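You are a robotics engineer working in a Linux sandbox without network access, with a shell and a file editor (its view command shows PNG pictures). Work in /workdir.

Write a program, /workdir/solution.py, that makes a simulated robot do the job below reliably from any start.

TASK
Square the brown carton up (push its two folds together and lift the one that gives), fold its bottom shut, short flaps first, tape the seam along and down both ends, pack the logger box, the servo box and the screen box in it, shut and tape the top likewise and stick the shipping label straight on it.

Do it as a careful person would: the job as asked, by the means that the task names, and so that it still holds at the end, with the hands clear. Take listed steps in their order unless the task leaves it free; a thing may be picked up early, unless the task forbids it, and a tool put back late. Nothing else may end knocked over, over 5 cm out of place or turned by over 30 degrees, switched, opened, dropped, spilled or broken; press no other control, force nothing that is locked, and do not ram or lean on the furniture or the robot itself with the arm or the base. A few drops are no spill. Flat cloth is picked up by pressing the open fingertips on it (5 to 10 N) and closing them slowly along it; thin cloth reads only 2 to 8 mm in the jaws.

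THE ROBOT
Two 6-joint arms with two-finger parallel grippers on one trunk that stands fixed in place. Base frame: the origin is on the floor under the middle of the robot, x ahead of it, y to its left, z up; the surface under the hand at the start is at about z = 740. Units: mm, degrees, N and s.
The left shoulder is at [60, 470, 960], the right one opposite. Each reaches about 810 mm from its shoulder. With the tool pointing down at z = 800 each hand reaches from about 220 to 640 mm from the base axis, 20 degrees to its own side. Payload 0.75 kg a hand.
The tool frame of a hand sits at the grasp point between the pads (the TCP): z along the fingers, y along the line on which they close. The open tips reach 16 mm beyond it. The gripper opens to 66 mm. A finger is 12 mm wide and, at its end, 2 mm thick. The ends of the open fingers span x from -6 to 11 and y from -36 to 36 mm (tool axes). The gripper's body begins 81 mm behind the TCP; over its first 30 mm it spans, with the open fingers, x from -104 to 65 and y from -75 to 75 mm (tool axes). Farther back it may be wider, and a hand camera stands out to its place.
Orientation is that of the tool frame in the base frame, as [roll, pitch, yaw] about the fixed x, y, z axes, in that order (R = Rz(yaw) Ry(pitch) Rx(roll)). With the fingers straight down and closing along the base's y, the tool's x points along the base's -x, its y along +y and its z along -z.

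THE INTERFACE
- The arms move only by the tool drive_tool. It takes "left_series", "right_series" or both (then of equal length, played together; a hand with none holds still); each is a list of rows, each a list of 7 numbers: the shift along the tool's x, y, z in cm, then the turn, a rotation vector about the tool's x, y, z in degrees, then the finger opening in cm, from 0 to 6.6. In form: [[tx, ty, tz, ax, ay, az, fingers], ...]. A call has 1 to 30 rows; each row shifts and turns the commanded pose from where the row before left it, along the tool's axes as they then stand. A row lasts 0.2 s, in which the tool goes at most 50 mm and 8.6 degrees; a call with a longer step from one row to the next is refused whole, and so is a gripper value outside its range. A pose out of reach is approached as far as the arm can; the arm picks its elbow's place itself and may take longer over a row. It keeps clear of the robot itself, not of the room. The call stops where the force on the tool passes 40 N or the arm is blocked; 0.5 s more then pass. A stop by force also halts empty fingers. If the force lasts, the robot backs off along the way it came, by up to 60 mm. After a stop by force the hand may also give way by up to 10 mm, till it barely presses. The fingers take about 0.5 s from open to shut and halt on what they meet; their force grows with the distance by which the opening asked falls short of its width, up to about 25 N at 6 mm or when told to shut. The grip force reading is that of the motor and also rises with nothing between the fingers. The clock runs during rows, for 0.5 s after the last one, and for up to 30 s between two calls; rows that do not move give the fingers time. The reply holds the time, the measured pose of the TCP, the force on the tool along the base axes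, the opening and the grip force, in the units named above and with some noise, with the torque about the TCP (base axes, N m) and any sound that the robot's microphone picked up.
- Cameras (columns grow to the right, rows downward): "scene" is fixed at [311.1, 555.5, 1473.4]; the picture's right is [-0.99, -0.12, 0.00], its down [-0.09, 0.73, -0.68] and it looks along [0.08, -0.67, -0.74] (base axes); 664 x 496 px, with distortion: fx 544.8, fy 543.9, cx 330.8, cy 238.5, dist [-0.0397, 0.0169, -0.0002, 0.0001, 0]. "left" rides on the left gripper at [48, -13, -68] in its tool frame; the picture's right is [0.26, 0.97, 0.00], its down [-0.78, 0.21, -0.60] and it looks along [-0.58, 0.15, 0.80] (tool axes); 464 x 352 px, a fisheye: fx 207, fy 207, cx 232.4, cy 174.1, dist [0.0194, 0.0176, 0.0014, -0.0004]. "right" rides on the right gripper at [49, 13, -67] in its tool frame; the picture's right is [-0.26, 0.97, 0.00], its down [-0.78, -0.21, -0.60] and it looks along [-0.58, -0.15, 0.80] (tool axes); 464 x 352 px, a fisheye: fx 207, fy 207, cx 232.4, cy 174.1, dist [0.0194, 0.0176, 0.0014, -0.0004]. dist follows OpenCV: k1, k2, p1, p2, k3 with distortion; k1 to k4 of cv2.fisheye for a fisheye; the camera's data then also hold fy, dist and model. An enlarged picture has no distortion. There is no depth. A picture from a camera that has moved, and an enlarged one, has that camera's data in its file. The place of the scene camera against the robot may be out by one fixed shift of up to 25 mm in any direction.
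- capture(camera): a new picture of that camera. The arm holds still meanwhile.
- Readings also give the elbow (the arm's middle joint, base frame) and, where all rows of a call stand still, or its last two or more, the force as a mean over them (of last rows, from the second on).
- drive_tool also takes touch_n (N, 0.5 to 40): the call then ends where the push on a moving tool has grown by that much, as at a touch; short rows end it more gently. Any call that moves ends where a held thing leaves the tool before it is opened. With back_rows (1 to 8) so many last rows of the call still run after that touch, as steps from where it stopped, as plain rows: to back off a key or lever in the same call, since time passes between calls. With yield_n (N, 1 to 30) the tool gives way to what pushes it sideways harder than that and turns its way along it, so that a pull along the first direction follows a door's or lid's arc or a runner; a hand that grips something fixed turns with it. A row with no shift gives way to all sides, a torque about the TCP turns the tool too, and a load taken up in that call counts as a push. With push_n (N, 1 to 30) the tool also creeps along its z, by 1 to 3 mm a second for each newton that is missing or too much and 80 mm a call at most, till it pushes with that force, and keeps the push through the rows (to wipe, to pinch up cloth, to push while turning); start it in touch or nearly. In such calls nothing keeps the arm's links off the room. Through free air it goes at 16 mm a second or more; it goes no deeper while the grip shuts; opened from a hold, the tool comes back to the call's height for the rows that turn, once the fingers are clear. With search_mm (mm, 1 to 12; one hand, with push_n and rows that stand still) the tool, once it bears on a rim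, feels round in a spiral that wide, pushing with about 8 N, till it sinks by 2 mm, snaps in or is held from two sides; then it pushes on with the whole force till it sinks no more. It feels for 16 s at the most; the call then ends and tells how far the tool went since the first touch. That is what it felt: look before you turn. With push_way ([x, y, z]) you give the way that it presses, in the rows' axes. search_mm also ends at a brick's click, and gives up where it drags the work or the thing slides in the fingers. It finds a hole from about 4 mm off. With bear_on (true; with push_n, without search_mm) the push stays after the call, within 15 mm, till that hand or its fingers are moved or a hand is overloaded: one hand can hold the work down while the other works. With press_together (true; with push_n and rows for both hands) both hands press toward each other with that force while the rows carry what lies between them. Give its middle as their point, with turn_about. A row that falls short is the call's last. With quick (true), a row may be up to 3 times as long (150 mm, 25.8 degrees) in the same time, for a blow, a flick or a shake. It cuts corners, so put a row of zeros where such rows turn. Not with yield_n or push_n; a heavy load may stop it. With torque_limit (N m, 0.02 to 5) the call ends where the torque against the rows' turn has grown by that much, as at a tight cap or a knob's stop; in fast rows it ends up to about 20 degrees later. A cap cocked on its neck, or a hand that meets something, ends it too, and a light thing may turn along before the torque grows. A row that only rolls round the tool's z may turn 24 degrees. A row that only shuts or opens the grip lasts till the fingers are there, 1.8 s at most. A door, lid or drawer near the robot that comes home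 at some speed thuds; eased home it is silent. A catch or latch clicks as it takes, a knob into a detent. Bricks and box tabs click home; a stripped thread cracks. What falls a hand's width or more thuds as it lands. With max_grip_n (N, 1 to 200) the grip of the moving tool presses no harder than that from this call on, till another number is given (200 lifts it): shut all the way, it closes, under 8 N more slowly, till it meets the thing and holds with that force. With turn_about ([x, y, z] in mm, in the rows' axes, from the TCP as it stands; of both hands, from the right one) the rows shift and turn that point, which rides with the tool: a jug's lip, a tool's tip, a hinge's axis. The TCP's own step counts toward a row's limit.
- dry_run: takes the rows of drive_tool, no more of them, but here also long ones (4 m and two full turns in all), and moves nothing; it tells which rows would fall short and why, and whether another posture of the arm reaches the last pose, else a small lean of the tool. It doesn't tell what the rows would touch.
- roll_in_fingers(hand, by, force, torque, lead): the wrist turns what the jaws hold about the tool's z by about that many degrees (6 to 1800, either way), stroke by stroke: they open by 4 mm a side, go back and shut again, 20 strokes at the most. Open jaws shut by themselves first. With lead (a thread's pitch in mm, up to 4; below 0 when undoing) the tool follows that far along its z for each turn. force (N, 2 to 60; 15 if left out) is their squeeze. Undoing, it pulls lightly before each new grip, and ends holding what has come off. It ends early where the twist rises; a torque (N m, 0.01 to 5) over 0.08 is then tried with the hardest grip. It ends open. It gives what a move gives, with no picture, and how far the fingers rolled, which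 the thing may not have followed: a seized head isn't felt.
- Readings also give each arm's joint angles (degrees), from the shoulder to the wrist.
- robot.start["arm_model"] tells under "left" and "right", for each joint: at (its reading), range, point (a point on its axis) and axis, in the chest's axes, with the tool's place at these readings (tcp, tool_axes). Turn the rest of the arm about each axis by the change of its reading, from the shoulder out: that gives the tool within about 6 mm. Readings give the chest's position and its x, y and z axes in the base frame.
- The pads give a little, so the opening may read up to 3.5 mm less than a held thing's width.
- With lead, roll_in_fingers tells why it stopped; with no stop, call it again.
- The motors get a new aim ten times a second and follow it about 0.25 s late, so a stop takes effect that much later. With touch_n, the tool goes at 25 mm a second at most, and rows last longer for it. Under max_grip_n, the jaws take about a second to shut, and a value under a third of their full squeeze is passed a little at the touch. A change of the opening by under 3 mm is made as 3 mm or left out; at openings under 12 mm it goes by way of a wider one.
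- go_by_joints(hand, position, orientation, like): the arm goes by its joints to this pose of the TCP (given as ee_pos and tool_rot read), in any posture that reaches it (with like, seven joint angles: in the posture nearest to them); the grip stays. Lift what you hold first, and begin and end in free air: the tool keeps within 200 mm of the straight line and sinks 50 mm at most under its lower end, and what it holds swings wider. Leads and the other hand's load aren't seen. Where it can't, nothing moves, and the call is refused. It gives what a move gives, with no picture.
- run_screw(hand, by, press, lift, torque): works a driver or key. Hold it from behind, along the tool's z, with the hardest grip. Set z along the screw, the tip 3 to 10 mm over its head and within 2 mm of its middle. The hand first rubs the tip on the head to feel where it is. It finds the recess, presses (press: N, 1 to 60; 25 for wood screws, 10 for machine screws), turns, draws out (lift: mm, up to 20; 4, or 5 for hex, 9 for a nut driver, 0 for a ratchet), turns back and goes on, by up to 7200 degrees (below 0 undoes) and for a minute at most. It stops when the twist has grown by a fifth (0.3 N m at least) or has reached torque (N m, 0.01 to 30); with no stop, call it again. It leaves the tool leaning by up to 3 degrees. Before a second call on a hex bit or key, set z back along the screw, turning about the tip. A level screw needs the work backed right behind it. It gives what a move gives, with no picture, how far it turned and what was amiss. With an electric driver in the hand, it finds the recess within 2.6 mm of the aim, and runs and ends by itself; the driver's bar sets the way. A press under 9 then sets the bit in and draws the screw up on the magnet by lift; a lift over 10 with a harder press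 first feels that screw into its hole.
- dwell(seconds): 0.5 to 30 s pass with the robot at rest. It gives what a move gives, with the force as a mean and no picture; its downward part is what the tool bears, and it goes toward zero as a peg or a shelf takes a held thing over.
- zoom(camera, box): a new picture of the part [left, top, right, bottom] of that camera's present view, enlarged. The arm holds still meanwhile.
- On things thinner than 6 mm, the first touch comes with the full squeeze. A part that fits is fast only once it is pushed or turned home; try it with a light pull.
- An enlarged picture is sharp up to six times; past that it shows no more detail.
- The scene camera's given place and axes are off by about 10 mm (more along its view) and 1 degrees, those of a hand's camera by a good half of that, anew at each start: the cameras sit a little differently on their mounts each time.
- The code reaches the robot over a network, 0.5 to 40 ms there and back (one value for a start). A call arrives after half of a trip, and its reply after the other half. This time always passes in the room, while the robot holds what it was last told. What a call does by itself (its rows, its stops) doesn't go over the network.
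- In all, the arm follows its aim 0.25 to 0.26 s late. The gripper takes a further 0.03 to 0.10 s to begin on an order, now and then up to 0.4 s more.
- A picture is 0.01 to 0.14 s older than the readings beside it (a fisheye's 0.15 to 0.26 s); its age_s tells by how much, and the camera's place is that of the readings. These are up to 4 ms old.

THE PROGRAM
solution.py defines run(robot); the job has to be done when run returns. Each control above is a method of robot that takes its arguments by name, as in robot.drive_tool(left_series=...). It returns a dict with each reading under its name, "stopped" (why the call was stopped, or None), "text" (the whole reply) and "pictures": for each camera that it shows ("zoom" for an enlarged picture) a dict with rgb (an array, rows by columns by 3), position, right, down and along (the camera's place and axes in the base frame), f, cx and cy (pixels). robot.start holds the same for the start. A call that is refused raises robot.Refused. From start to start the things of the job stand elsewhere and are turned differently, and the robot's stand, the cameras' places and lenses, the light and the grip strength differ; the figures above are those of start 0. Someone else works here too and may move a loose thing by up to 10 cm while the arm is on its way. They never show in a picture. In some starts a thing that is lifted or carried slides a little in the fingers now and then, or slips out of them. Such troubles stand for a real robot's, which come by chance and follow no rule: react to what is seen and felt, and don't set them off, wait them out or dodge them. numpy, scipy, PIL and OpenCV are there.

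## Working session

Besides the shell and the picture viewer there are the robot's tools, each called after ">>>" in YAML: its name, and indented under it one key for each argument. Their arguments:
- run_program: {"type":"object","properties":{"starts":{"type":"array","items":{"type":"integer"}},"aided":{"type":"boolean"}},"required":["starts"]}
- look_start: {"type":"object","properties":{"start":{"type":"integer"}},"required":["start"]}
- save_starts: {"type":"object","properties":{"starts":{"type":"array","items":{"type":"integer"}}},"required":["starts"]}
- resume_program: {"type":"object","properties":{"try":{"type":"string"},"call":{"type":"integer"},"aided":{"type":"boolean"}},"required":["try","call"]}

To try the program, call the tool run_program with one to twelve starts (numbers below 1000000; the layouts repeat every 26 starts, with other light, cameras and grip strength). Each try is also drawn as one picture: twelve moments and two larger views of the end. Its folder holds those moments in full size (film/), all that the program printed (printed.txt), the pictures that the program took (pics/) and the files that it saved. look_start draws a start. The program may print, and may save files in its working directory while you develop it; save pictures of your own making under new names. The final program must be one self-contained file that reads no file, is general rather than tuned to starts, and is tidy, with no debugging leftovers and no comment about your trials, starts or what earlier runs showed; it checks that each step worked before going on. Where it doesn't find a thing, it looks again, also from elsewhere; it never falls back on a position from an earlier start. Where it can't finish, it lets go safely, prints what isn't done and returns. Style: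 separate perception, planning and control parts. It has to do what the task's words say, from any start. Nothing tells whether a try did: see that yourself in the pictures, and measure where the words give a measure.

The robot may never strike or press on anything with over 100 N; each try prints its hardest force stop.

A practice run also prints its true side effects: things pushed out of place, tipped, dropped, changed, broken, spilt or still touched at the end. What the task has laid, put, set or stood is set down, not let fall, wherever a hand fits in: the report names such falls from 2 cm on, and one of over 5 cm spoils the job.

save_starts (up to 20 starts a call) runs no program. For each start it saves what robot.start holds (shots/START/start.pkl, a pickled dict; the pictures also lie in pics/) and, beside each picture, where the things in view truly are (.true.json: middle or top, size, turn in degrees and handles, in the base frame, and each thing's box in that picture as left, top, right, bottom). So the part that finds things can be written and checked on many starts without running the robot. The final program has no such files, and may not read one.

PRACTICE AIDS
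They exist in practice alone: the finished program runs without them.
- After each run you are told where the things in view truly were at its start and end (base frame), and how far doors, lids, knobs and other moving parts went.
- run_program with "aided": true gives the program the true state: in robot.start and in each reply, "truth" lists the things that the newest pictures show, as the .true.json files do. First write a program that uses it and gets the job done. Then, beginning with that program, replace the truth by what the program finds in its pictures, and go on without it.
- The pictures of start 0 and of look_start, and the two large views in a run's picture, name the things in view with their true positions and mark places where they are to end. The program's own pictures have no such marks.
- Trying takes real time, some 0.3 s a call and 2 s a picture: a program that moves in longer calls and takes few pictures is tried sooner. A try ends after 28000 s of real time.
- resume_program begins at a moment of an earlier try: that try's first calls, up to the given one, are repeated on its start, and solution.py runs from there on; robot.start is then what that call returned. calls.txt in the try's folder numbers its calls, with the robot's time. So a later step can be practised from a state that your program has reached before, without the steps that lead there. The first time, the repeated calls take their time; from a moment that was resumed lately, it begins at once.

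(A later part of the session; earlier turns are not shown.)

```bash
cd /workdir; sed -n 308,433p dev/job2.py
```

```text
        self.show('lifted'); self.flaps() #dbg
        tip = right.pose.at(0, 0, 16)
        hinge = tip - Z * (tip[2] - TABLE - 4.5) - u * np.sqrt(150 ** 2 - (tip[2] - TABLE - 4.5) ** 2)

        def arc(angle, r=142):
            tilt = np.interp(angle, (90, 140), (47, 22))
            return finger(hinge + r * (u * cosd(angle) + Z * sind(angle)), axes(-u * sind(tilt) - Z * cosd(tilt), x=-v))
        def lead(angles):
            for angle in angles:
                right.fix[:3] -= .4 * v * (right.error[:3] @ v)
                self.move({'right': arc(angle)}, speed=50, relax=False)
        self.ease(*SIDES)
        stop = left.pose - Z * 2
        for angle, force in ((18, 12), (28, 9), (40, 4), (52, 0)):
            self.move({'right': arc(angle), 'left': stop}, push={s: (SIGN[s] * force * u, TIP) for s in SIDES}, speed=30, relax=False)
            self.show(angle); self.flaps() #dbg
        lead((66, 80, 95))
        self.show('upright'); self.flaps() #dbg
        self.move({'left': [stop - u * 15 + Z * 15, stop - u * 140 + Z * 220]})
        lead((108, 120, 130, 138))
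        self.show('over'); self.flaps() #dbg
        self.call('dwell', seconds=20)
        self.move({'right': [arc(a, min(143 + (138 - a) * .7, 175)) for a in range(130, 55, -10)]}, speed=60)
        self.move({'right': right.goal + Z * 60})
        carton.state = vec(*(hinge - 110 * u + 12 * v)[:2], carton.state[2], 92)

    def quarter_turn(self, start, end, wall, point, grip, roll):
        """Clamp the carton between the fingertips of both hands on the walls at +-wall, and set it down turned."""
        up = start.R[2] * cosd(roll) + end.R[2] * sind(roll)
        out = {s: unit(wall) * SIGN[s] * np.sign(end.R[1] @ wall) for s in SIDES}
        grips = {s: finger(point + out[s] * (norm(wall) + 1), axes(-out[s] * cosd(8) - up * sind(8), x=-up)) for s in SIDES}
        hands = lambda carton, gap=0: {s: carton @ (grips[s] + out[s] * gap) for s in SIDES}
        way = [start + Z * 30] + [start.toward(end, k / 8) + Z * (30 + 25 * sind(180 * k / 8)) for k in range(1, 9)]
        press = lambda poses: {s: ([-p.R @ out[s] * 10 for p in poses], TIP) for s in SIDES}
        for s in SIDES:
            self.enter(s, [hands(start, 45)[s] + Z * 60] + [hands(p)[s] for p in (start, *way, end)], grip)
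        self.move(hands(start, 14))
        self.trim(*SIDES)
        self.move(hands(start), speed=30)
        self.move(hands(start), push=press([start]), wait=2)
        self.show('clamped') #dbg
        self.move({s: [hands(p)[s] for p in way] for s in SIDES}, push=press(way), speed=100)
        self.show('up') #dbg
        self.move(hands(end), speed=40)
        self.ease(*SIDES)
        self.move(hands(end))
        self.move(hands(end, 25), speed=80)
        self.move({s: self[s].goal + Z * 90 for s in SIDES})

    def stand_up(self):
        carton = self.scene['carton']
        start = stand(carton.state, TABLE + BOARD) @ Pose(vec(cosd(carton.state[3]), 0, sind(carton.state[3])) * 75)
        end = Pose(desk(TABLE + 120.5).p, UPRIGHT)
        self.quarter_turn(start, end, 113.5 * X, vec(0, 0, 25), 66, 45)
        self.scene.set_carton(UPRIGHT, end.p[2], 0, (*end.p[:2], 0, 90, 0, 0, 0, 0))
        self.locate_carton()

    def opening(self):
        """Frame in the middle of the upper creases: x toward the far long wall, y along the seam."""
        carton = self.scene['carton']
        return stand(carton.state, carton.level + 45.5)

    def approach(self, paths, grip):
        """Bring the hands to the start of their paths, given in the opening's frame, and see that the carton is still there."""
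        for _ in range(3):
            for s, path in paths.items():
                self.enter(s, [self.opening() @ p for p in path], grip[s])
            if self.still_there('carton', *paths, doubt=.1):
                return self.opening()
            self.locate_carton()
        raise Failed('the carton does not stay in its place')

    def fold_flaps(self):
        """Fold the short flaps, and the near long flap over them so that it keeps them down."""
        carton = self.scene['carton']
        top = self.approach({s: [pinch(s, 160, 56, 110, 32, 38, 66)] + [pinch(s, *p) for p in PINCH] for s in SIDES}, dict.fromkeys(SIDES, 66))
        self.move({s: [top @ pinch(s, 160, 56, 70, 32, 38, 66), top @ pinch(s, *PINCH[0])] for s in SIDES})
        self.trim(*SIDES)
        for step in PINCH[1:]:
            if not self.follow({s: [top @ pinch(s, *step)] for s in SIDES}, speed=60, grip=dict.fromkeys(SIDES, step[5])):
                raise Failed('the short flaps jam')
            if step[0] in (85, 63, 60, 56, 52): self.show(step[0]); self.flaps() #dbg
        press = lambda angle, lift=0: top @ iron(flap_point(-1, angle, a=25) + Z * lift, 20, 23)
        self.leave_pinch('left', top)
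        carton.state[4:] = 40, 85, 0, 85
        self.enter('left', [press(39, 80) + top.R[:, 1] * 130, press(39, 30), press(39), press(90)], 66)
        self.move({'left': [press(39, 30), press(39, 10)]})
        self.trim('left')
        self.move({'left': press(41)}, push={'left': (-7 * Z, SOLE)}, speed=30, relax=False)
        self.show('held'); self.flaps() #dbg
        self.leave_pinch('right', top)
        self.follow({'left': [press(angle) for angle in range(50, 91, 10)]}, speed=60)
        self.show('ironed'); self.flaps() #dbg
        self.call('dwell', seconds=15)
        self.ease('left')
        self.move({'left': [press(70), press(55), press(45, 10), press(45, 60)]}, speed=50)
        self.move({'left': press(45, 100) + top.R[:, 1] * 130})
        carton.state[4:] = 48, 80, 0, 80
        self.locate_carton()

    def leave_pinch(self, side, top):
        arm, out = self[side], SIGN[side] * top.R[:, 1]
        arm.ease()
        pose = arm.pose + arm.pose.R[:, 1] * np.sign(arm.pose.R[2, 1]) * 22 + top.R @ vec(3, 0, 3)
        self.move({side: pose}, grip={side: 56}, speed=50, wait=1)
        pose += top.R @ vec(15, 0, 6)
        self.move({side: pose}, speed=60)
        self.trim(side, tol=2, tries=1)
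        self.move({side: [pose + out * 50 + Z * 3, pose + out * 120 + Z * 15, pose + out * 140 + Z * 100]}, speed=100)

    def carry(self, end, loaded=False):
        """Move the open carton by its far flap till its opening is at end."""
        arm, carton = self['right'], self.scene['carton']
        for _ in range(4):
            miss = self.opening().minus(end)
            if norm(miss[:3]) < 8 and abs(miss[5]) < 3:
                return
            lift = 4 if loaded else 10
            path, grasp = plan_carry(self.opening(), end, lift)
            self.park('left')
            top = self.approach({'right': [self.opening().inv() @ p for p in path]}, {'right': 36})
            path, grasp = plan_carry(top, end, lift)
            self.move({'right': path[1] + Z * 45})
            self.trim('right')
            self.move({'right': path[1]}, speed=80)
            self.trim('right')
```

```bash
cd /workdir; cat dev/ways.py; cat dev/plan.py
```

```text
from see import *
from itertools import islice, product
from functools import cache

DOWN = axes(-Z, y=Y)
NATURAL = vec(0, 0, 0, 0, 90, 0)
OTHER = {'left': 'right', 'right': 'left'}
SURVEY = {'left': [(19, 30, 86, 48, 50, 141), (17, 38, 80, -123, -70, 12), (41, 7, 131, 92, 13, -102), (75, 21, 101, -36, 40, -80),
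                   (82, 35, 69, -32, 68, 104), (46, 47, 61, 53, 77, 50)],
          'right': [(-3, 27, 91, 16, 100, -99), (-2, -40, 156, 60, 52, -28), (52, 13, 119, 126, -49, 88), (69, -16, 144, -56, 40, -30),
                    (77, 32, 84, -30, 89, 89), (29, 28, 72, 40, 92, 105)]}
PATCHES = {'left': [(560, 20, -35), (460, 190, -30), (360, 480, 0)], 'right': [(570, -170, 30), (480, -330, 10), (440, -500, 0)]}
FLAT = Pose((324, 80, TABLE), turn(-90 * Z))
WORK = [(Pose((335, 40, TABLE)), vec(150, 320, 100)), (Pose((330, -275, TABLE)), vec(45, 55, 100))]


def finger(point, R, y=0, back=0):
    """Tool pose with these axes that puts the point of a finger, y from the middle and back from its end, at point."""
    return Pose(point - R @ vec(0, y, 16 - back), R)


def lookout(side, target, bearing, distance, dip):
    """Tool pose from which the hand's camera sees the target beside the fingers."""
    R = turn(Z * bearing) @ turn(Y * (dip - 76)) @ DOWN
    return Pose(target - distance * turn(Z * bearing) @ vec(cosd(dip), 0, -sind(dip)) - R @ vec(48, -13 * SIGN[side], -68), R)


def bearing(side, point):
    d = point - shoulder(side)
    return atand(d[1], d[0])


def path_room(side, poses, blocks, gap, held=np.zeros((0, 3))):
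    """Least distance of the hand, of the points that it holds and of the arm from the blocks along a path."""
    least = np.inf
    for pose in filled(poses):
        q = ik(side, pose, None, None)
        if q is None:
            return -np.inf
        points = np.vstack([hand_points(pose, gap), np.c_[pose.at(held), np.zeros(len(held))], balls(side, q)[len(HAND_BALLS) - 1:]])
        least = min(least, clearance(points, blocks))
    return least


def corners(half):
    return np.array(list(product((-1, -.5, 0, .5, 1), (-1, 0, 1), (-1, 1)))) * half


def pad(*ys):
    """Points on the inner faces of fingers at these y."""
    return np.array([(2.5 + x * (1 + back / 14), y, 16 - back) for back in range(0, 48, 3) for x in np.linspace(-6.5, 6.5, 5) for y in ys])


def box_grasp(size, tilt, depth=16, ahead=0):
    return finger(vec(ahead + depth * sind(tilt) / 2, 0, size[2] / 2 - depth), axes(X * sind(tilt) - Z * cosd(tilt), y=Y))


class Transfer:
    """One hand's way of taking a box by a grasp (in its frame) and setting it down elsewhere.

    It rises and descends in a straight line, and swings by the joints in between with the box's foot at height."""

    def __init__(self, side, size, grasp, start, end, height, descent=35):
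        self.side, self.size, self.grasp, self.end = side, size, grasp, end
        take, put = start @ grasp, end @ grasp
        lift = lambda box: box @ grasp + Z * (height + size[2] / 2 - box.p[2])
        out = (take.p - shoulder(side)) * vec(1, 1, 0)
        self.rise = [take - take.R[:, 2] * 45 + Z * 15, take, take + Z * 35]
        self.descent = [put + Z * descent if descent else lift(end), put]
        self.room, joints = posture(side, self.rise)
        self.swing = joints[-1:]
        high = [lift(start) - unit(out) * np.clip(norm(out) - 500, 0, (height - TABLE - 45) / 2), lift(end)]
        for path in [[pose] for pose in high if pose.p[2] > take.p[2] + 50] + [self.descent]:
            if self.room > 0:
                room, joints = posture(side, path, self.swing[-1])
                self.room, self.swing = min(self.room, room + 10 * (len(path) == 1)), self.swing + joints[:1]

    def clear(self, blocks, receiver=()):
        """Whether nothing is touched on the way; only the last descent may come near the receiver."""
        side, held, everything = self.side, self.grasp.local(corners(self.size / 2)), [*ROOM, *blocks, *receiver]
        legs = list(zip(self.swing, self.swing[1:]))
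        return (self.room > 12 and all(len(hops(side, *leg)) == 1 for leg in legs) and path_room(side, self.rise[:2], everything, 66) > 3
                and path_room(side, [fk(side, q) for leg in legs for q in np.linspace(*leg, 6)], everything, 55, held) > 8
                and path_room(side, self.descent, [*ROOM, *blocks], 66) > 3)


PACKING = {'logger box': (5, -31, 0, 13, 20), 'servo box': (24, 31, 0, 12, 5), 'screen box': (10, -31, 41, 18, 15)}


def desk(z):
    return Pose((325, 0, z))


def facing(side, box):
    """The box's pose with its x axis pointing away from the arm."""
    return box if box.R[:, 0] @ (box.p - shoulder(side)) > 0 else box @ Pose(R=turn(180 * Z))


def plan_packing(name, box, top, blocks):
    """The best way for a box from its place into the carton whose opening is top, or None."""
    size, (x, y, z, tilt, ahead) = BOXES[name][0], PACKING[name]
    end = top @ Pose((x, y, z + size[2] / 2 - 86))
    ways = [Transfer(s, size, box_grasp(size, tilt, 12, ahead), facing(s, box), end, top.p[2] + FLAP + 17, None) for s in SIDES]
    ways = [w for w in ways if w.clear(blocks, [(top - Z * 9, vec(79, 114, 84))])]
    return max(ways, key=lambda w: w.room, default=None)


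def box_grasps(size, box, blocks):
    """(awkwardness, hand, the box's pose once the jaws have drawn it straight, grasp) of various ways to take a box, best first."""
    found = {}
    for side, tilt, yaw, lean, inset in product(SIDES, range(-10, 51, 10), (0, -9, 9, -17, 17), (0, -8, 8, -14, 14), (size[0] / 2, size[0] / 2 - 10, 20)):
        grasp = box_grasp(size, tilt, 15, inset - size[0] / 2)
        skew = Pose().turned(Z * yaw, grasp.p) @ Pose().turned(X * lean, grasp.p)
        start = facing(side, box) @ skew
        if norm((box.p - shoulder(side))[:2]) < 750 and (room := posture(side, [start @ grasp])[0]) > 16:
            play, shift = max((depth((skew @ (grasp + Y * k)).at(pad(33, -33)), (Pose(), size / 2)).min(), k) for k in range(-6, 7, 2))
            start = start @ Pose(Y * shift)
            if play > 3.5 and (free := path_room(side, [start @ grasp], [*ROOM, *blocks], 66)) > 3:
                awkward = abs(tilt) + 2 * abs(yaw) + 2.5 * abs(lean) + (size[0] / 2 - inset) * .7 + 1.5 * max(0, 45 - room) + 5 * max(0, 9 - free)
                found.setdefault((side, tilt), []).append((awkward, side, start, grasp))
    best = lambda grasps: sorted(grasps, key=lambda g: g[0])
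    return best(g for alike in found.values() for g in best(alike)[:3])


def plan_staging(name, box, blocks, carton, reserved, bare):
    """A way for a box to a bare spot outside the reserved blocks from which it can be packed, or None."""
    size = BOXES[name][0]

    @cache
    def spots(side):
        found = []
        for x, y in product(range(280, 620, 30), range(-380, 600, 30)):
            reach = norm(vec(x, y) - shoulder(side)[:2])
            spot = stand((x, y, bearing(side, vec(x, y, 0))), TABLE + size[2] / 2)
            points = footprint(name, spot)
            if 250 < reach < 610 and clearance(points, reserved) > 5 and clearance(points, [*blocks, *carton]) > 28 and bare(points):
                found.append((norm(spot.p - box.p) + 5 * max(0, reach - 490) - 2 * min(50, clearance(points, [*blocks, *reserved])), spot))
        return list(islice((spot for _, spot in sorted(found, key=lambda f: f[0]) if plan_packing(name, spot, desk(833), blocks)), 6))

    ways = (Transfer(side, size, grasp, start, spot, TABLE + height) for _, side, start, grasp in box_grasps(size, box, [*blocks, *carton])[:24]
            for spot in spots(side) for height in (35, 65, 110, 200))
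    return next((w for w in ways if w.clear([*blocks, *carton])), None)


def footprint(name, box):
    return np.c_[box.at(corners(BOXES[name][0] / 2)), np.zeros(30)]


def remoteness(box):
    """How far an arm has to stretch to take a box lengthwise."""
    return min(norm((box.at(end * 140, 0, 0) - shoulder(side))[:2]) for side in SIDES for end in (1, -1))


def pushed(size, box, ends, normal, step, friction=.5):
    """Poses of a box while an upright face between two ends is moved against it step by step."""
    half, way, along = size / 2 * vec(1, 1, 9), [], ends[1] - ends[0]
    for _ in range(45):
        ends = ends + step
        touches = [(d, p, normal) for p in box.at(corners(half)[[0, 4, 24, 28]]) if 0 < (p - ends[0]) @ along < along @ along
                   and 0 < (d := (ends[0] - p) @ normal) < 5]
        for p in ends:
            inside = half - np.abs(box.local(p))
            touches.append((inside.min(), p, -np.sign(box.local(p))[inside.argmin()] * box.R[:, inside.argmin()]))
        overlap, point, into = max(touches, key=lambda t: t[0])
        if overlap > 0:
            lever, gyration = cross(Z, point - box.p), .08 * size[:2] @ size[:2]
            mobility = np.eye(3) + np.outer(lever, lever) / gyration
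            force = np.linalg.solve(mobility, step)
            force = into + cross(Z, into) * np.clip(force @ cross(Z, into) / max(force @ into, .001), -friction, friction)
            force *= overlap / max(into @ mobility @ force, .3)
            box = box.nudged(np.r_[force, Z * np.degrees(lever @ force / gyration)])
        way.append(box)
    return way


def plan_push(name, box, blocks, bare):
    """(hand, its path, the box's last pose) for one open finger to sweep a far box round by a corner, or None."""
    size, found = BOXES[name][0], []
    side = min(SIDES, key=lambda s: norm(box.p - shoulder(s)))
    for corner, way, off, tilt, swing in product(corners(size / 2)[[1, 5, 25, 29]], (1, -1), range(-30, 31, 15), (38, 50), (0, 20)):
        ahead, left, _ = (heading := turn(Z * (bearing(side, box.p) + off))).T
        touch = finger(box.at(corner) - Z * 11 + ahead * 9, heading @ turn(X * 16 * way) @ axes(X * sind(tilt) - Z * cosd(tilt), y=Y), -33 * way)
        starts = (touch - left * way * back for back in range(6, 40, 3))
        start = next((s for s in starts if depth(s.at(pad(33, -33)), (box, size / 2)).min() > 5), None)
        step = 2 * (left * way * cosd(swing) - ahead * sind(swing))
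        path = lambda k: [start + Z * 45, start, start + step * k]
        free = lambda k: posture(side, path(k))[0] > 12 and path_room(side, path(k), [*ROOM, *blocks], 66) > 4
        if start and free(15):
            low = sorted((p for p in start.at(pad(-33 * way)) if p[2] < TABLE + size[2]), key=lambda p: p @ ahead)
            poses = pushed(size, box, np.array([low[0], low[-1]]), left * way, step)
            found += [(remoteness(poses[k - 1]) + k / 5, side, path(k), poses[k - 1]) for k in (15, 25, 35, 45)
                      if clearance(p := footprint(name, poses[k - 1]), blocks) > 8 and bare(p) and free(k)]
    found = [f[1:] for f in sorted(found, key=lambda f: f[0]) if f[0] < remoteness(box)][:10]
    return next((f for f in found if box_grasps(size, f[2], blocks)), found[0] if found else None)


def slide_way(start, end):
    """Poses of the flat carton on its way: it turns late, clear of what stood beside it."""
    return [start, Pose((start.p + end.p) / 2, start.toward(end, .3).R), end]


def fold_tips(side, out=0, z=0, v=0, tilt=47):
    """A shut hand at the left or right fold of the flat carton, out from it and z above the table."""
    s = SIGN[side]
    return finger(vec(75 - s * (186 + out), v, z), axes(s * X * sind(tilt) - Z * cosd(tilt), x=-Y))


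def plan_slide(start, blocks):
    """For each hand, its pose on the flat carton when they clamp it between its folds, and where they can bring it so."""
    found = []
    for v in (0, -30, 30, -60, -85):
        grips, worst, inset = {}, 25, BOARD * (abs(v) > 45)
        way = slide_way(start, FLAT + X * max(0, -v - 30))
        left = fold_tips('left', -inset, 2, v)
        options = {'left': [left.turned(Z * yaw, left.at(0, 0, 16)) for yaw in (0, 15, -15)],
                   'right': [finger(vec(264 - inset + 2 * roll, v, 5), axes(-X * sind(20) - Z * cosd(20), x=roll * X)) for roll in (1, -1)]}
        for side in SIDES:
            def merit(grip):
                near = start @ (grip - X * SIGN[side] * 8)
                return min(posture(side, [near + Z * 50] + [p @ grip for p in way])[0], 25, 2 * path_room(side, [near, start @ grip], blocks, 0))
            grips[side] = max(options[side], key=merit)
            worst = min(worst, merit(grips[side]))
        found.append((worst - abs(v) / 10, grips, way[-1]))
    return max(found, key=lambda f: f[0])[1:]


HALF_WIDTH, HALF_LENGTH = 76.75, 111.75
PINCH = [(135, 56, 56, 32, 38, 66), (116, 56, 55, 30, 38, 66), (106, 57, 54, 28, 38, 66), (95, 58, 49, 26, 38, 66),
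         (85, 60, 44, 24, 38, 66), (77, 61, 35, 22, 38, 66), (70, 62, 27, 20, 38, 66), (66, 62, 18, 20, 38, 66),
         (63, 62, 8, 20, 38, 66), (60, 63, -3, 20, 38, 66), (58, 67, -4, 20, 40, 60), (57, 71, -4, 20, 41, 50),
         (56, 73, -4, 20, 42, 40), (55, 73, -4, 20, 43, 29), (54, 73, -4, 20, 44, 19), (52, 73, -4, 20, 46, 9)]


def bench(z):
    """Where the opening has to be for the tape gun to reach along the seam and down both ends."""
    return stand((350, -55, -102) if z > 870 else (385, -35, -104), z)


def flap_point(side, angle, r=FLAP, a=0, off=0):
    """Point on the outer face of the near (-1) or far (1) long flap, r from its crease and a along the seam."""
    return vec(side * (HALF_WIDTH - r * sind(angle) + (1.75 + off) * cosd(angle)), a, r * cosd(angle) + (1.75 + off) * sind(angle))


def across(slope):
    """Axes of the left hand when it points over the near long wall, sloping down."""
    return axes(X * cosd(slope) - Z * sind(slope), x=Y)


def iron(point, back=0, slope=24.7):
    """The open left hand with the outer face of its lower finger lying level on point."""
    return finger(point, across(slope), -35 - .4 * back, back)


RAIL = vec(0, -75, -71)


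def weight(x, a, z=0):
    """The open left hand across the shut flaps: the end of its rail bears on the near one at x, its lower finger keeps the far one down."""
    return Pose(vec(x, a, z + BOARD / 2) - across(23) @ RAIL, across(23))


def pinch(side, a, b, z, lean, roll, gap):
    """A hand at its end of the opening: the inner finger on the short flap, the outer one beyond the near flap."""
    out, up = SIGN[side] * Y, Z * cosd(roll) + X * sind(roll)
    R = axes(-up * cosd(lean) - out * sind(lean), x=-out)
    return finger(vec(-b, SIGN[side] * a, z) - (gap / 2 + 2) * cross(Y, up), R)


def plan_carry(start, end, lift):
    """Poses of the right hand that carry the open carton by its far flap, and that grasp."""
    def way(grasp):
        return [start @ grasp + Z * 70, start @ grasp] + [start.toward(end, k / 4) @ grasp + Z * lift for k in range(5)] + [end @ grasp]
    grasps = [finger(vec(HALF_WIDTH, 0, 42), axes(Y * sind(lean) - Z * cosd(lean), y=s * X)) for s in (1, -1) for lean in (0, 15, 30)]
    grasp = max(grasps, key=lambda g: min(25, posture('right', way(g))[0]) - g.R[2, 2])
    return way(grasp), grasp


def gun_grasp(tilt, skew=0):
    """The right hand on the tape gun's handle, with its camera toward the roll."""
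    return Pose((-42, -17, -4), turn((X + Z) * skew) @ axes(X * sind(tilt) - Z * cosd(tilt), y=-Y))


def plan_gun(gun, blocks):
    """(tilt, skew) of the best grasp; once lifted, the gun swings in the fingers till its handle lies between their roots."""
    def merit(way):
        path = [gun @ gun_grasp(*way) + Z * z for z in (200, 0)]
        return min(14, posture('right', path, bends=[90])[0], 1.5 * path_room('right', path, blocks, 44)) + way[0] / 8 - abs(way[1]) / 3
    return max(product((43, 34, 24, 14), (0, 4, -4, 8, -8)), key=merit)


def rolling(a, z, pitch):
    """Pose of the gun over the opening, with its roller a along the seam and at height z."""
    x, y = Y * cosd(pitch) - Z * sind(pitch), Y * sind(pitch) + Z * cosd(pitch)
    R = np.c_[x, y, cross(x, y)]
    return Pose(vec(0, a, z) - R @ ROLLER, R)
from core import *

HAND_BALLS = np.array([(0, 30, 0, 18), (0, -30, 0, 18), (0, 0, 0, 18), (0, 32, -45, 32), (0, -32, -45, 32), (0, 55, -90, 28), (0, -55, -90, 28),
                       (0, 0, -90, 35), (-88, 0, -122, 40), (-45, 0, -125, 30), (45, 0, -88, 32), (0, 0, -150, 42), (0, 0, -200, 45)], float)


FINGER = np.array([(x, y, z) for xs, ys, z in (((-4, 9), (0, 2), 16), ((-10, 14), (1, 8), 1), ((-15, 18), (1, 14), -14), ((-21, 23), (2, 20), -29),
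                                               ((-28, 28), (4, 28), -52)) for x in xs for y in ys], float)
BODY = np.array([(x, y, z) for xs, ys, zs in (((-8, 8), range(-75, 76, 25), (-71,)), ((-22, 22), range(-75, 76, 25), (-83, -106)),
                                              ((42, 65), (-24, 0, 24), (-76, -100)), ((-104,), (-25, 0, 25), (-102,)),
                                              ((-116, -72), (-25, 0, 25), (-125, -146)), ((-35, 30), (-28, 28), (-150, -200)))
                 for x in xs for y in ys for z in zs], float)


def hand_points(pose, gap):
    """Points on the outline of a hand, as balls without a radius."""
    one = FINGER + Y * gap / 2
    points = pose.at(np.vstack([one, one * vec(1, -1, 1), BODY]))
    return np.c_[points, np.zeros(len(points))]


def balls(side, q, held=()):
    """Balls (x, y, z, radius) that cover the hand, what it holds and the arm."""
    tool, points, _ = chain(side, q)
    S, elbow, wrist = points[1:4]
    hand = np.vstack([HAND_BALLS, *held])
    arm = [(*(wrist + (elbow - wrist) * t), 42) for t in (.2, .4, .6, .8, 1)] + [(*(elbow + (S - elbow) * t), 48) for t in (.2, .4)]
    return np.vstack([np.c_[tool.at(hand[:, :3]), hand[:, 3]], arm])


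def depth(points, block):
    """Distance of points from a block (pose, half size); below zero inside it."""
    d = np.abs(block[0].local(points)) - block[1]
    return np.linalg.norm(np.maximum(d, 0), axis=1) + np.minimum(d.max(1), 0)


def clearance(mine, blocks, other=None):
    gaps = [(depth(mine[:, :3], b) - mine[:, 3]).min() for b in blocks]
    if other is not None:
        gaps.append((np.linalg.norm(mine[:, None, :3] - other[:, :3], axis=2) - mine[:, 3:] - other[:, 3]).min())
    return min(gaps)


def route(side, start, end, blocks, other, held=(), margin=30):
    """Joint angles to pass through from start to end, clear of the blocks and of the other arm's balls."""
    room = lambda q: clearance(balls(side, q, held), blocks, other)
    weights = vec(3, 2.5, 2, 1, 1, .6)
    far = lambda a, b: norm((a - b) * weights)
    usable = lambda q: room(q) > margin and ik(side, fk(side, q), q) is not None and norm(ik(side, fk(side, q), q) - q) < 1
    tight = [(q, room(q) - 2) for q in (start, end)]

    def free(a, b):
        shares = np.linspace(0, 1, int(far(a, b) / 12) + 3)[1:-1]
        for t in sorted(shares, key=lambda t: abs(t - .5) % .25):
            q = a + (b - a) * t
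            if room(q) < min(margin, *(least + far(q, at) / 3 for at, least in tight)):
                return False
        return True

    if free(start, end):
        return [end]
    rng, found = np.random.default_rng(0), []
    for n in range(1500):
        shares = np.sort(rng.uniform(-.1, 1.1, 1 + (n > 300)))
        vias = [np.clip(start + (end - start) * t + rng.normal(size=6) * min(45, 15 + n / 10), LIMITS[0] + 8, LIMITS[1] - 8) for t in shares]
        path = [start, *vias, end]
        length = sum(far(a, b) for a, b in zip(path, path[1:]))
        if all(length < f[0] for f in found) and all(map(usable, vias)) and all(free(a, b) for a, b in zip(path, path[1:])):
            found.append((length, path[1:]))
        if found and n > 120:
            return found[-1][1]
    raise Failed(f'there is no free way for the {side} arm')


def hops(side, start, end):
    """A straight way of the joints, split till the tool keeps near a straight line in each part."""
    a, b = fk(side, start).p, fk(side, end).p
    between = [(fk(side, start + (end - start) * t).p, a + (b - a) * t) for t in (.25, .5, .75)]
    if all(norm(p - line) < 110 and p[2] > min(a[2], b[2]) - 25 for p, line in between) and np.abs(end - start).max() < 150:
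        return [end]
    middle = (start + end) / 2
    return hops(side, start, middle) + hops(side, middle, end)


ROOM = [(Pose((500, 0, TABLE - 100)), vec(1000, 1500, 100)), (Pose((-140, 0, 733)), vec(300, 700, 100)),
        (Pose((1040, 0, 900)), vec(300, 1500, 250))]
```

```bash
cd /workdir; cat dev/see.py
```

```text
"""perception"""
import cv2
from functools import partial
from scipy.ndimage import map_coordinates, uniform_filter1d
from plan import *

BOARD, FLAP = 3.5, 75.0
MAT = vec(.30, .45, .336)


def colours(rgb):
    """Masks of the colours that the things of the job have, in a balanced picture."""
    h, s, v = cv2.cvtColor(cv2.GaussianBlur(rgb, (0, 0), .6), cv2.COLOR_RGB2HSV).transpose(2, 0, 1)
    return dict(card=(h > 18) & (h < 47) & (s > .3) & (v > .2), teal=(h > 160) & (h < 192) & (s > .55) & (v > .12),
                blue=(h > 194) & (h < 232) & (s > .58) & (v > .1), white=(s < .23) & (v > .42) & ((h < 100) | (h > 170) | (s < .13)),
                red=((h < 19) | (h > 325)) & (s > .4) & (v > .06), roll=((h < 46) | (h > 345)) & (s > .48) & (v > .13),
                table=(h > 95) & (h < 230) & (s > .2) & (s < .6) & (v > .15), mat=(h > 95) & (h < 170) & (s > .2) & (s < .5) & (v > .15))


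class Eye:
    """A hand's camera: its lens, its colour balance and its place on the hand."""

    def __init__(self, arm, picture):
        self.arm, self.f, self.centre = arm, vec(picture['f'], picture['fy']), vec(picture['cx'], picture['cy'])
        self.mount = arm.reading.inv() @ Pose(picture['position'], np.c_[picture['right'], picture['down'], picture['along']])
        self.shift = np.zeros(6)
        self.gain = np.ones(3)
        self.angle = np.linspace(0, 1.6, 800)
        self.radius = self.angle * np.polyval([*picture['dist'][::-1], 1], self.angle ** 2)

    def pixels(self, q):
        r = np.hypot(q[..., 0], q[..., 1]) + 1e-9
        return q[..., :2] * (np.interp(np.arctan2(r, q[..., 2]), self.angle, self.radius) / r)[..., None] * self.f + self.centre

    def rays(self, uv):
        d = (uv - self.centre) / self.f
        r = np.linalg.norm(d, axis=-1, keepdims=True) + 1e-9
        angle = np.interp(r, self.radius, self.angle)
        return np.concatenate([d / r * np.sin(angle), np.cos(angle)], -1)

    def balance(self, views):
        """Set the colour balance by the green mat."""
        rgb = np.vstack([v.raw[::2, ::2] for v in views]).astype(np.float32) / 255
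        for _ in range(2):
            mat = colours(rgb * self.gain.astype(np.float32))['mat']
            self.gain = MAT / np.median(rgb[mat], 0)
        for v in views:
            v.develop()


class View:
    """A picture, with the arm's readings and the parts of it that the robot itself does not cover."""

    def __init__(self, eye, rgb, other=None):
        self.eye, self.q, self.gap, self.slop = eye, eye.arm.q, eye.arm.gap, np.zeros(6)
        self.raw, self.other = rgb, other
        self.develop()
        self.place()
        self.cover()

    def develop(self):
        self.rgb = (self.raw * self.eye.gain / 255).astype(np.float32)
        self.masks = colours(self.rgb)

    def place(self):
        arm = self.eye.arm
        tool, points, dirs = chain(arm.side, self.q + arm.offset)
        self.tool, self.points, self.dirs = arm.base @ tool, points[[0, 1, 2, 3, 4, 5, 0, 0]], np.vstack([dirs, X, Y])
        self.pose = (self.tool @ self.eye.mount.nudged(self.eye.shift)).nudged(self.slop)

    def cover(self):
        rows, columns = self.rgb.shape[:2]
        free = np.zeros((rows, columns), np.uint8)
        cv2.circle(free, self.eye.centre.astype(int), int(self.eye.f[0] * 1.08), 1, -1)
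        free[:3] = free[rows - 25:] = 0
        mount = self.eye.mount.nudged(self.eye.shift)
        free[self.eye.rays(np.indices((columns, rows)).T) @ mount.R[2] < .17] = 0
        for s in (1, -1):
            finger = (np.vstack([FINGER, FINGER[-4:] - 22 * Z]) + Y * self.gap / 2) * vec(1, s, 1)
            outline = cv2.convexHull(self.eye.pixels(mount.local(finger)).astype(np.int32))
            cv2.fillPoly(free, [outline], 0)
            cv2.polylines(free, [outline], True, 0, 9)
        for ball in () if self.other is None else self.other:
            if self.pose.local(ball[:3])[2] > 0:
                cv2.circle(free, self.pixels(ball[:3]).astype(int), int(self.eye.f[0] * ball[3] / norm(ball[:3] - self.pose.p)) + 2, 0, -1)
        self.free = free

    def pixels(self, points):
        return self.eye.pixels(self.pose.local(points))

    def read(self, image, uv):
        return map_coordinates(image.astype(np.float32), [uv[..., 1], uv[..., 0]], order=1)


class Thing:
    """A model made of blocks. shape(state) gives (pose, half size, colour) of each; spread is how unsure the state is."""

    def __init__(self, shape, state, spread, level=TABLE, turns=()):
        self.shape, self.state, self.spread = shape, np.array(state, float), np.array(spread, float)
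        self.level, self.turns, self.share = level, turns, 0

    def blocks(self, change=0):
        parts = self.shape(self.state + change)
        return np.array([b[0].p for b in parts]), np.array([b[0].R for b in parts]), np.array([b[1] for b in parts]), [b[2] for b in parts]


def stand(state, z=TABLE):
    return Pose((state[0], state[1], z), turn(Z * state[2]))


def flat(pose):
    return vec(*pose.p[:2], atand(pose.R[1, 0], pose.R[0, 0]))


def carton_slabs(skew=90., flaps=np.zeros(8)):
    """(pose, half size) of each wall, its bottom flap and its top flap; x runs along the carton, y to its top."""
    d = vec(cosd(skew), 0, sind(skew)) * 75
    hinges = [-110 * X - d, 110 * X - d, 110 * X + d, -110 * X + d]
    slabs = []
    for i in range(4):
        a, b = hinges[i], hinges[(i + 1) % 4]
        along = unit(b - a)
        inward = cross(along, Y)
        length, height = norm(b - a) / 2, (45.5, 41.7)[i % 2]
        middle = (a + b - inward * BOARD) / 2
        slabs.append((Pose(middle, np.c_[along, Y, inward]), vec(length, height, BOARD / 2)))
        for end, fold in ((-Y, flaps[i]), (Y, flaps[i + 4])):
            out = end * cosd(fold) + inward * sind(fold)
            slabs.append((Pose(middle + end * height + out * FLAP / 2, np.c_[along, out, cross(along, out)]),
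                          vec(length - BOARD, FLAP / 2, BOARD / 2)))
    return slabs


def lying_carton(state):
    """x, y and turn of the wall that lies on the table, and the angle at its folds."""
    frame = stand(state, TABLE + BOARD) @ Pose(vec(cosd(state[3]), 0, sind(state[3])) * 75)
    return [(frame @ pose, half, 'card') for pose, half in carton_slabs(state[3])]


UPRIGHT = np.c_[-Y, -Z, X]


def placed_carton(attitude, height, lower, state):
    """x, y and turn of its middle, the angle at its folds and those of the near, right, far and left flap of one end."""
    frame = stand(state, height) @ Pose(R=attitude)
    return [(frame @ pose, half, 'card') for pose, half in carton_slabs(state[3], np.r_[state[4:], [lower] * 4])]


def box_shape(size, colour, state):
    return [(stand(state, TABLE + size[2] / 2), vec(*size) / 2, colour)]


def first_hits(origin, rays, centres, frames, halves):
    """Distance along each ray to each block (inf where it misses)."""
    o = np.einsum('bi,bij->bj', origin - centres, frames)[:, None]
    d = rays @ frames
    d = np.where(np.abs(d) < 1e-9, 1e-9, d)
    middle, half = -o / d, halves[:, None] / np.abs(d)
    enter, leave = (middle - half).max(2), (middle + half).min(2)
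    return np.where((enter < leave) & (enter > 0), enter, np.inf)


def outline(view, centres, frames, halves, names, step=5):
    """Points where one colour ends in the view: block, place on it, pixel and outward direction."""
    eye = np.einsum('bi,bij->bj', view.pose.p - centres, frames)
    block, place, way = [], [], []
    for b, (o, h) in enumerate(zip(eye, halves)):
        for axis in np.flatnonzero((h > 4) & (names[b] != 'dark')):
            i, j = (axis + 1) % 3, (axis + 2) % 3
            n = int(np.clip(2 * h[axis] * view.eye.f[0] / norm(o) / step, 2, 30))
            for si, sj in ((1, 1), (1, -1), (-1, 1), (-1, -1)):
                if (si * o[i] > h[i]) != (sj * o[j] > h[j]):
                    p = np.zeros((n, 3))
                    p[:, axis], p[:, i], p[:, j] = np.linspace(-1, 1, n + 2)[1:-1] * h[axis], si * h[i], sj * h[j]
                    block += [b] * n
                    way += [axis] * n
                    place.append(p)
    block, place = np.array(block), np.vstack(place)
    points = centres[block] + np.einsum('nij,nj->ni', frames[block], place)
    uv = view.pixels(points)
    along = view.pixels(points + frames[block, :, way]) - uv
    out = np.c_[-along[:, 1], along[:, 0]] / (np.linalg.norm(along, axis=1, keepdims=True) + 1e-9)
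    keep = view.read(view.free, uv) > .99
    block, place, uv, out = block[keep], place[keep], uv[keep], out[keep]
    def first(offset):
        t = first_hits(view.pose.p, view.eye.rays(uv + out * offset) @ view.pose.R.T, centres, frames, halves)
        return np.where(np.isfinite(t.min(0)), t.argmin(0), -1)
    out[first(.1) == block] *= -1
    kinds = np.array([*names, ''])
    keep = (first(-.1) == block) & (kinds[first(.1)] != kinds[block]) & (kinds[first(2.5)] != kinds[block])
    return block[keep], place[keep], uv[keep], out[keep]


def edges(view, kinds, uv, out, reach):
    """How far along out each colour truly ends (pixels), and whether that could be told."""
    s = np.arange(-reach - 4, reach + 4.1, .5)
    line = uv[:, None] + out[:, None] * s[:, None]
    inside = np.zeros(line.shape[:2])
    for kind in set(kinds):
        inside[kinds == kind] = view.read(view.masks[kind], line[kinds == kind])
    share, free = uniform_filter1d(inside, 5), uniform_filter1d(view.read(view.free, line), 9)
    score = share[:, 4:-12] * (1 - share[:, 12:-4]) * (free[:, 8:-8] > .99)
    best = (score * (1 - .3 * (s[8:-8] / reach) ** 2)).argmax(1)
    rows = np.arange(len(uv))
    offset, good = s[8:-8][best], score[rows, best] > .6
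    for _ in range(2):
        near = uv[:, None] + out[:, None] * (offset[:, None] + np.linspace(-2.5, 2.5, 11))[..., None]
        profile = np.stack([view.read(view.rgb[..., c], near) for c in range(3)], -1)
        contrast = profile[:, :2].mean(1) - profile[:, -2:].mean(1)
        mix = np.einsum('nkc,nc->nk', profile - profile[:, -2:].mean(1, keepdims=True), contrast) / (np.sum(contrast ** 2, 1, keepdims=True) + 1e-9)
        offset = offset + np.clip(np.clip(mix, 0, 1)[:, 1:-1].sum(1) * .5 - 2.25, -1.5, 1.5)
    return offset, good & (np.linalg.norm(contrast, axis=1) > .06)


SLOP = vec(.5, .5, .5, .1, .1, .1)
ARM_SPREAD, MOUNT_SPREAD = vec(.6, .6, .6, 2, 1.2, 4, 2.5, 2.5, 2.5, .5, .5), vec(6, 6, 8, .6, .6, .6)


def fit(views, things, reaches, calibrate=False, slop=SLOP, around=(), doubt=1):
    """Bring the things' outlines onto the pictures' edges; gives for each thing the share of its outline that was found."""
    hiding = [(*t.blocks()[:3], ['dark'] * len(t.blocks()[3])) for t in around]
    eyes = list(dict.fromkeys(v.eye for v in views)) if calibrate else []
    groups = [(t, 'state', t.spread * doubt) for t in things] + [(v, 'slop', slop) for v in views]
    groups += [g for e in eyes for g in ((e.arm, 'errors', ARM_SPREAD), (e, 'shift', MOUNT_SPREAD))]
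    ends = np.cumsum([len(g[2]) for g in groups])
    span = {g[0]: slice(end - len(g[2]), end) for g, end in zip(groups, ends)}
    spread = np.concatenate([g[2] for g in groups]) + 1e-6
    x = np.concatenate([getattr(owner, name) for owner, name, _ in groups])
    prior = np.where(np.arange(len(x)) < ends[len(things) - 1], x, 0)
    for reach in reaches:
        parts = [t.blocks() for t in things] + hiding
        centres, frames, halves = (np.concatenate([p[k] for p in parts]) for k in range(3))
        names, owner = np.concatenate([p[3] for p in parts]), np.concatenate([[k] * len(p[3]) for k, p in enumerate(parts)])
        first = np.cumsum([0] + [len(p[3]) for p in parts])
        moves = [(k, span[t].start + i, *(a - b for a, b in zip(t.blocks(np.eye(len(t.state))[i] * .01)[:2], parts[k])))
                 for k, t in enumerate(things) for i in np.flatnonzero(t.spread)]
        rows, errors, whose, tried = [], [], [], np.zeros(len(things))
        for v in views:
            block, place, uv, out = outline(v, centres, frames, halves, names)
            tried += np.bincount(owner[block], minlength=len(things))
            if not len(block):
                continue
            offset, good = edges(v, names[block], uv, out, reach)
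            block, place, uv, out = block[good], place[good], uv[good], out[good]
            points = centres[block] + np.einsum('nij,nj->ni', frames[block], place)
            slope = np.stack([((v.pixels(points + d * .1) - uv) * out).sum(1) * 10 for d in np.eye(3)], 1)
            J = np.zeros((len(block), len(x)))
            for k, column, shift, swing in moves:
                mine = owner[block] == k
                b = block[mine] - first[k]
                J[mine, column] = ((shift[b] + np.einsum('nij,nj->ni', swing[b], place[mine])) * slope[mine]).sum(1) * 100
            camera = -np.c_[slope, np.radians(np.cross(points - v.pose.p, slope))]
            J[:, span[v]] = camera
            if calibrate:
                J[:, span[v.eye]] = np.c_[camera[:, :3] @ v.tool.R, camera[:, 3:] @ v.tool.R]
                turns = camera @ np.c_[np.radians(np.cross(v.dirs, v.pose.p - v.points)), v.dirs].T
                J[:, span[v.eye.arm]] = np.c_[turns[:, :6], camera[:, :3], turns[:, 6:]]
            rows.append(J), errors.append(offset[good]), whose.append(owner[block])
        if not rows:
            return np.zeros(len(things))
        J, error, whose = np.vstack(rows), np.concatenate(errors), np.concatenate(whose)
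        step = np.zeros(len(x))
        for scale in (reach / 2, reach / 4, reach / 6):
            weight = 1 / (1 + ((error - J @ step) / max(scale, .4)) ** 2) / max(scale, .6) ** 2
            normal = J.T @ (J * weight[:, None]) + np.diag(spread ** -2)
            step = np.linalg.solve(normal, J.T @ (error * weight) + (prior - x) / spread ** 2)
        x = x + step
        for item, name, _ in groups:
            setattr(item, name, x[span[item]])
        for v in views:
            v.place()
    fit.last = dict(normal=normal - np.diag(spread ** -2), error=error - J @ step, cov=np.linalg.inv(normal), span=span, whose=whose, tried=tried) #dbg
    return np.bincount(whose[np.abs(error - J @ step) < 1], minlength=len(things)) / np.maximum(tried, 12)


ROLLER = vec(142, -51, 0)


def disc(z, radius, height, colour):
    return [(Pose((38, 9.1, z), turn(Z * a)), vec(radius * .985, radius * .195, height / 2), colour) for a in np.arange(0, 180, 22.5)]


def gun_parts(frame, handle, roll):
    parts = [(Pose((-86.8, -17, 0)), vec(63.7, 10.7, 13.3), handle), (Pose((-86.8, -17, 0)), vec(63.7, 6.4, 17.6), handle),
             *disc(-.8, 54.1, 48.4, roll), *disc(24.1, 38.3, 1, 'red'), (Pose(ROLLER), vec(11, 11, 25), 'dark')]
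    return [(frame @ pose, half, colour) for pose, half, colour in parts]


def gun_shape(state):
    return gun_parts(stand(state, TABLE + 29), 'roll', 'roll')


def held_gun_shape(tool, expected, state):
    """The gun in the hand: state is its shift and turn from the expected pose, in the tool's axes."""
    return gun_parts(tool @ Pose().nudged(state) @ expected, 'red', 'dark')


def label_shape(state):
    frame = stand(state, TABLE + 75)
    return [(frame, vec(57, 38, .3), 'white'), (frame @ Pose((26, 0, -38)), vec(59, 60, 37), 'dark')]


GRID = np.stack(np.meshgrid(np.arange(60, 820, 4.), np.arange(-760, 760, 4.), indexing='ij'), -1)


def solid(mask, convex):
    """The mask without the holes that print leaves in it."""
    mask = cv2.morphologyEx(mask.astype(np.uint8), cv2.MORPH_CLOSE, np.ones((5, 5)))
    for contour in cv2.findContours(mask, cv2.RETR_EXTERNAL, cv2.CHAIN_APPROX_SIMPLE)[0]:
        if cv2.contourArea(contour) < 8000:
            cv2.fillPoly(mask, [cv2.convexHull(contour) if convex else contour], 1)
    return mask


def search(views, thing, taken=()):
    """Likely states of a thing, best first, from where its colour fills all views at the height of its top."""
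    centres, frames, halves, names = Thing(thing.shape, np.r_[0, 0, 0, thing.state[3:]], thing.spread).blocks()
    points = np.dstack([GRID, np.full(GRID.shape[:2], thing.level)])
    hits, seen = np.zeros((2, *GRID.shape[:2]), np.float32)
    for v in views:
        uv = v.pixels(points)
        sight = v.pose.p - points
        free = v.read(v.free, uv) * (sight[..., 2] / np.linalg.norm(sight, axis=2)) ** 3
        hits += free * v.read(solid(v.masks[names[0]], names[0] in ('teal', 'blue')), uv)
        seen += free
    filled = (hits / (seen + .05)) ** 2
    for block in taken:
        filled[depth(points.reshape(-1, 3), block).reshape(filled.shape) < 4] = 0
    corners = centres[:, None] + np.einsum('bij,bkj->bki', frames, halves[:, None] * np.array(list(np.ndindex(2, 2, 2))) * 2 - halves[:, None])
    corners, found = corners[np.array(names) == names[0]], []
    size = int(np.abs(corners[..., :2]).max() * 1.5 / 4) + 8
    for angle in thing.turns:
        inside = np.zeros((2 * size + 1,) * 2, np.uint8)
        for part in corners @ turn(Z * angle).T:
            cv2.fillConvexPoly(inside, cv2.convexHull(np.int32(np.round(part[:, 1::-1] / 4 + size))), 1)
        rim = cv2.dilate(inside, np.ones((9, 9))) - inside
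        score = cv2.filter2D(filled, -1, inside / inside.sum() - rim / rim.sum(), borderType=cv2.BORDER_CONSTANT)
        at = np.unravel_index(score.argmax(), score.shape)
        found.append((score[at], np.r_[GRID[at], angle, thing.state[3:]]))
    return [state for _, state in sorted(found, key=lambda f: -f[0])]


def clutter(views, known):
    """For each place of the grid, the distance to the nearest one that shows neither bare table nor a known block."""
    points = np.dstack([GRID, np.full(GRID.shape[:2], TABLE)])
    bare = np.zeros(GRID.shape[:2], bool)
    for v in views:
        uv = v.pixels(points)
        bare |= v.read(v.free & cv2.erode(v.masks['table'].astype(np.uint8), np.ones((3, 3))), uv) > .99
    for pose, half in known:
        bare |= depth(points.reshape(-1, 3), (pose, half + 80 * Z)).reshape(bare.shape) < 15
    return 4 * cv2.distanceTransform(cv2.morphologyEx(bare.astype(np.uint8), cv2.MORPH_CLOSE, np.ones((6, 6))), cv2.DIST_L2, 3)


def taped(views, top):
    """For each millimetre up the near end, along the seam and down the far end: whether tape is seen on it."""
    s, x = np.meshgrid(np.arange(-170., 171), (-46, -38, -12, 12, 38, 46))
    down = np.maximum(np.abs(s) - 113.5, 0)
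    points = top.at(np.dstack([x, np.clip(s, -113.5, 113.5), 1.75 - down]))
    outward = np.where(down[..., None] > 0, np.sign(s)[..., None] * top.R[:, 1], Z)
    votes = np.zeros(s.shape[1])
    for v in views:
        sight, uv = v.pose.p - points, v.pixels(points)
        facing = (outward * sight).sum(2) / np.linalg.norm(sight, axis=2) * v.read(v.free, uv)
        pale = v.read(v.rgb[..., 2], uv) / (v.read(v.rgb[..., 0], uv) + .01)
        votes += np.where(pale[2:4].max(0) < .65 * np.median(pale[[0, 1, 4, 5]], 0), 1, -1) * np.maximum(facing.min(0) - .15, 0)
    return uniform_filter1d(votes, 5) > 0


BOXES = {'logger box': (vec(120, 55, 40), 'teal'), 'servo box': (vec(75, 50, 34), 'blue'), 'screen box': (vec(80, 50, 30), 'white')}
SURE = .45


class Scene:
    """The things of the job, and where they were last seen."""

    def __init__(self):
        spread = (20, 20, 10)
        self.things = {'carton': Thing(lying_carton, (0, 0, 0, 2.5), (*spread, .1), TABLE + 6, range(-170, -9, 5)),
                       'label': Thing(label_shape, (0, 0, 0), spread, TABLE + 75, range(-60, 61, 10)),
                       'tape gun': Thing(gun_shape, (0, 0, 0), spread, TABLE + 50, range(0, 360, 10))}
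        for name, (size, colour) in BOXES.items():
            self.things[name] = Thing(partial(box_shape, size, colour), (0, 0, 0), spread, TABLE + size[2] - 2, range(0, 180, 10))
        self.known = set()

    def __getitem__(self, name):
        return self.things[name]

    def others(self, *names):
        return [t for n, t in self.things.items() if n in self.known and n not in names]

    def blocks(self, *but):
        return [b[:2] for t in self.others(*but) for b in t.shape(t.state)]

    def survey(self, views):
        """Find all things, and with their help the errors of the arms and the cameras; gives the names of those not found."""
        eyes = dict.fromkeys(v.eye for v in views)
        for eye in eyes:
            eye.balance([v for v in views if v.eye is eye])
        self.known.clear()
        carton = self['carton']
        carton.state = search(views, carton)[0]
        if fit(views, [carton], (30, 25, 20, 12, 8, 5, 3), True, 2 * SLOP)[0] > SURE:
            for v in views:
                v.cover()
            for name in self.things:
                self.find(name, views)
            fit(views, self.others(), (3, 2, 2), True)
            self.clutter = clutter(views, self.blocks())
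        return [n for n in self.things if n not in self.known]

    def bare(self, points):
        """Whether these places are well away from the table's edge and from all that is no part of the job."""
        return map_coordinates(self.clutter, ((points[:, :2] - GRID[0, 0]) / 4).T, order=0).min() > 35

    def set_carton(self, attitude, height, lower, state):
        spread = (20, 20, 10, 2, 6, 6, 6, 6)
        self.things['carton'] = Thing(partial(placed_carton, attitude, height, lower), state, spread, height, range(int(state[2]) - 45, int(state[2]) + 46, 5))

    def track(self, name, views, reaches=(6, 4, 3, 2), start=None, doubt=1):
        """Fit a thing from where it is believed to be; True if the pictures bear the result out."""
        thing = self[name]
        before, thing.state = thing.state, thing.state if start is None else start
        thing.share = fit(views, [thing], reaches, around=self.others(name), doubt=doubt)[0]
        if thing.share < SURE:
            thing.state = before
            return False
        self.known.add(name)
        return True

    def find(self, name, views):
        """Search the whole table for a thing."""
        taken = [] if name == 'carton' else [(pose, half + 40 * Z) for pose, half in self.blocks(name, 'carton')]
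        return any(self.track(name, views, (10, 6, 4, 3, 2), state) for state in search(views, self[name], taken)[:3])
```

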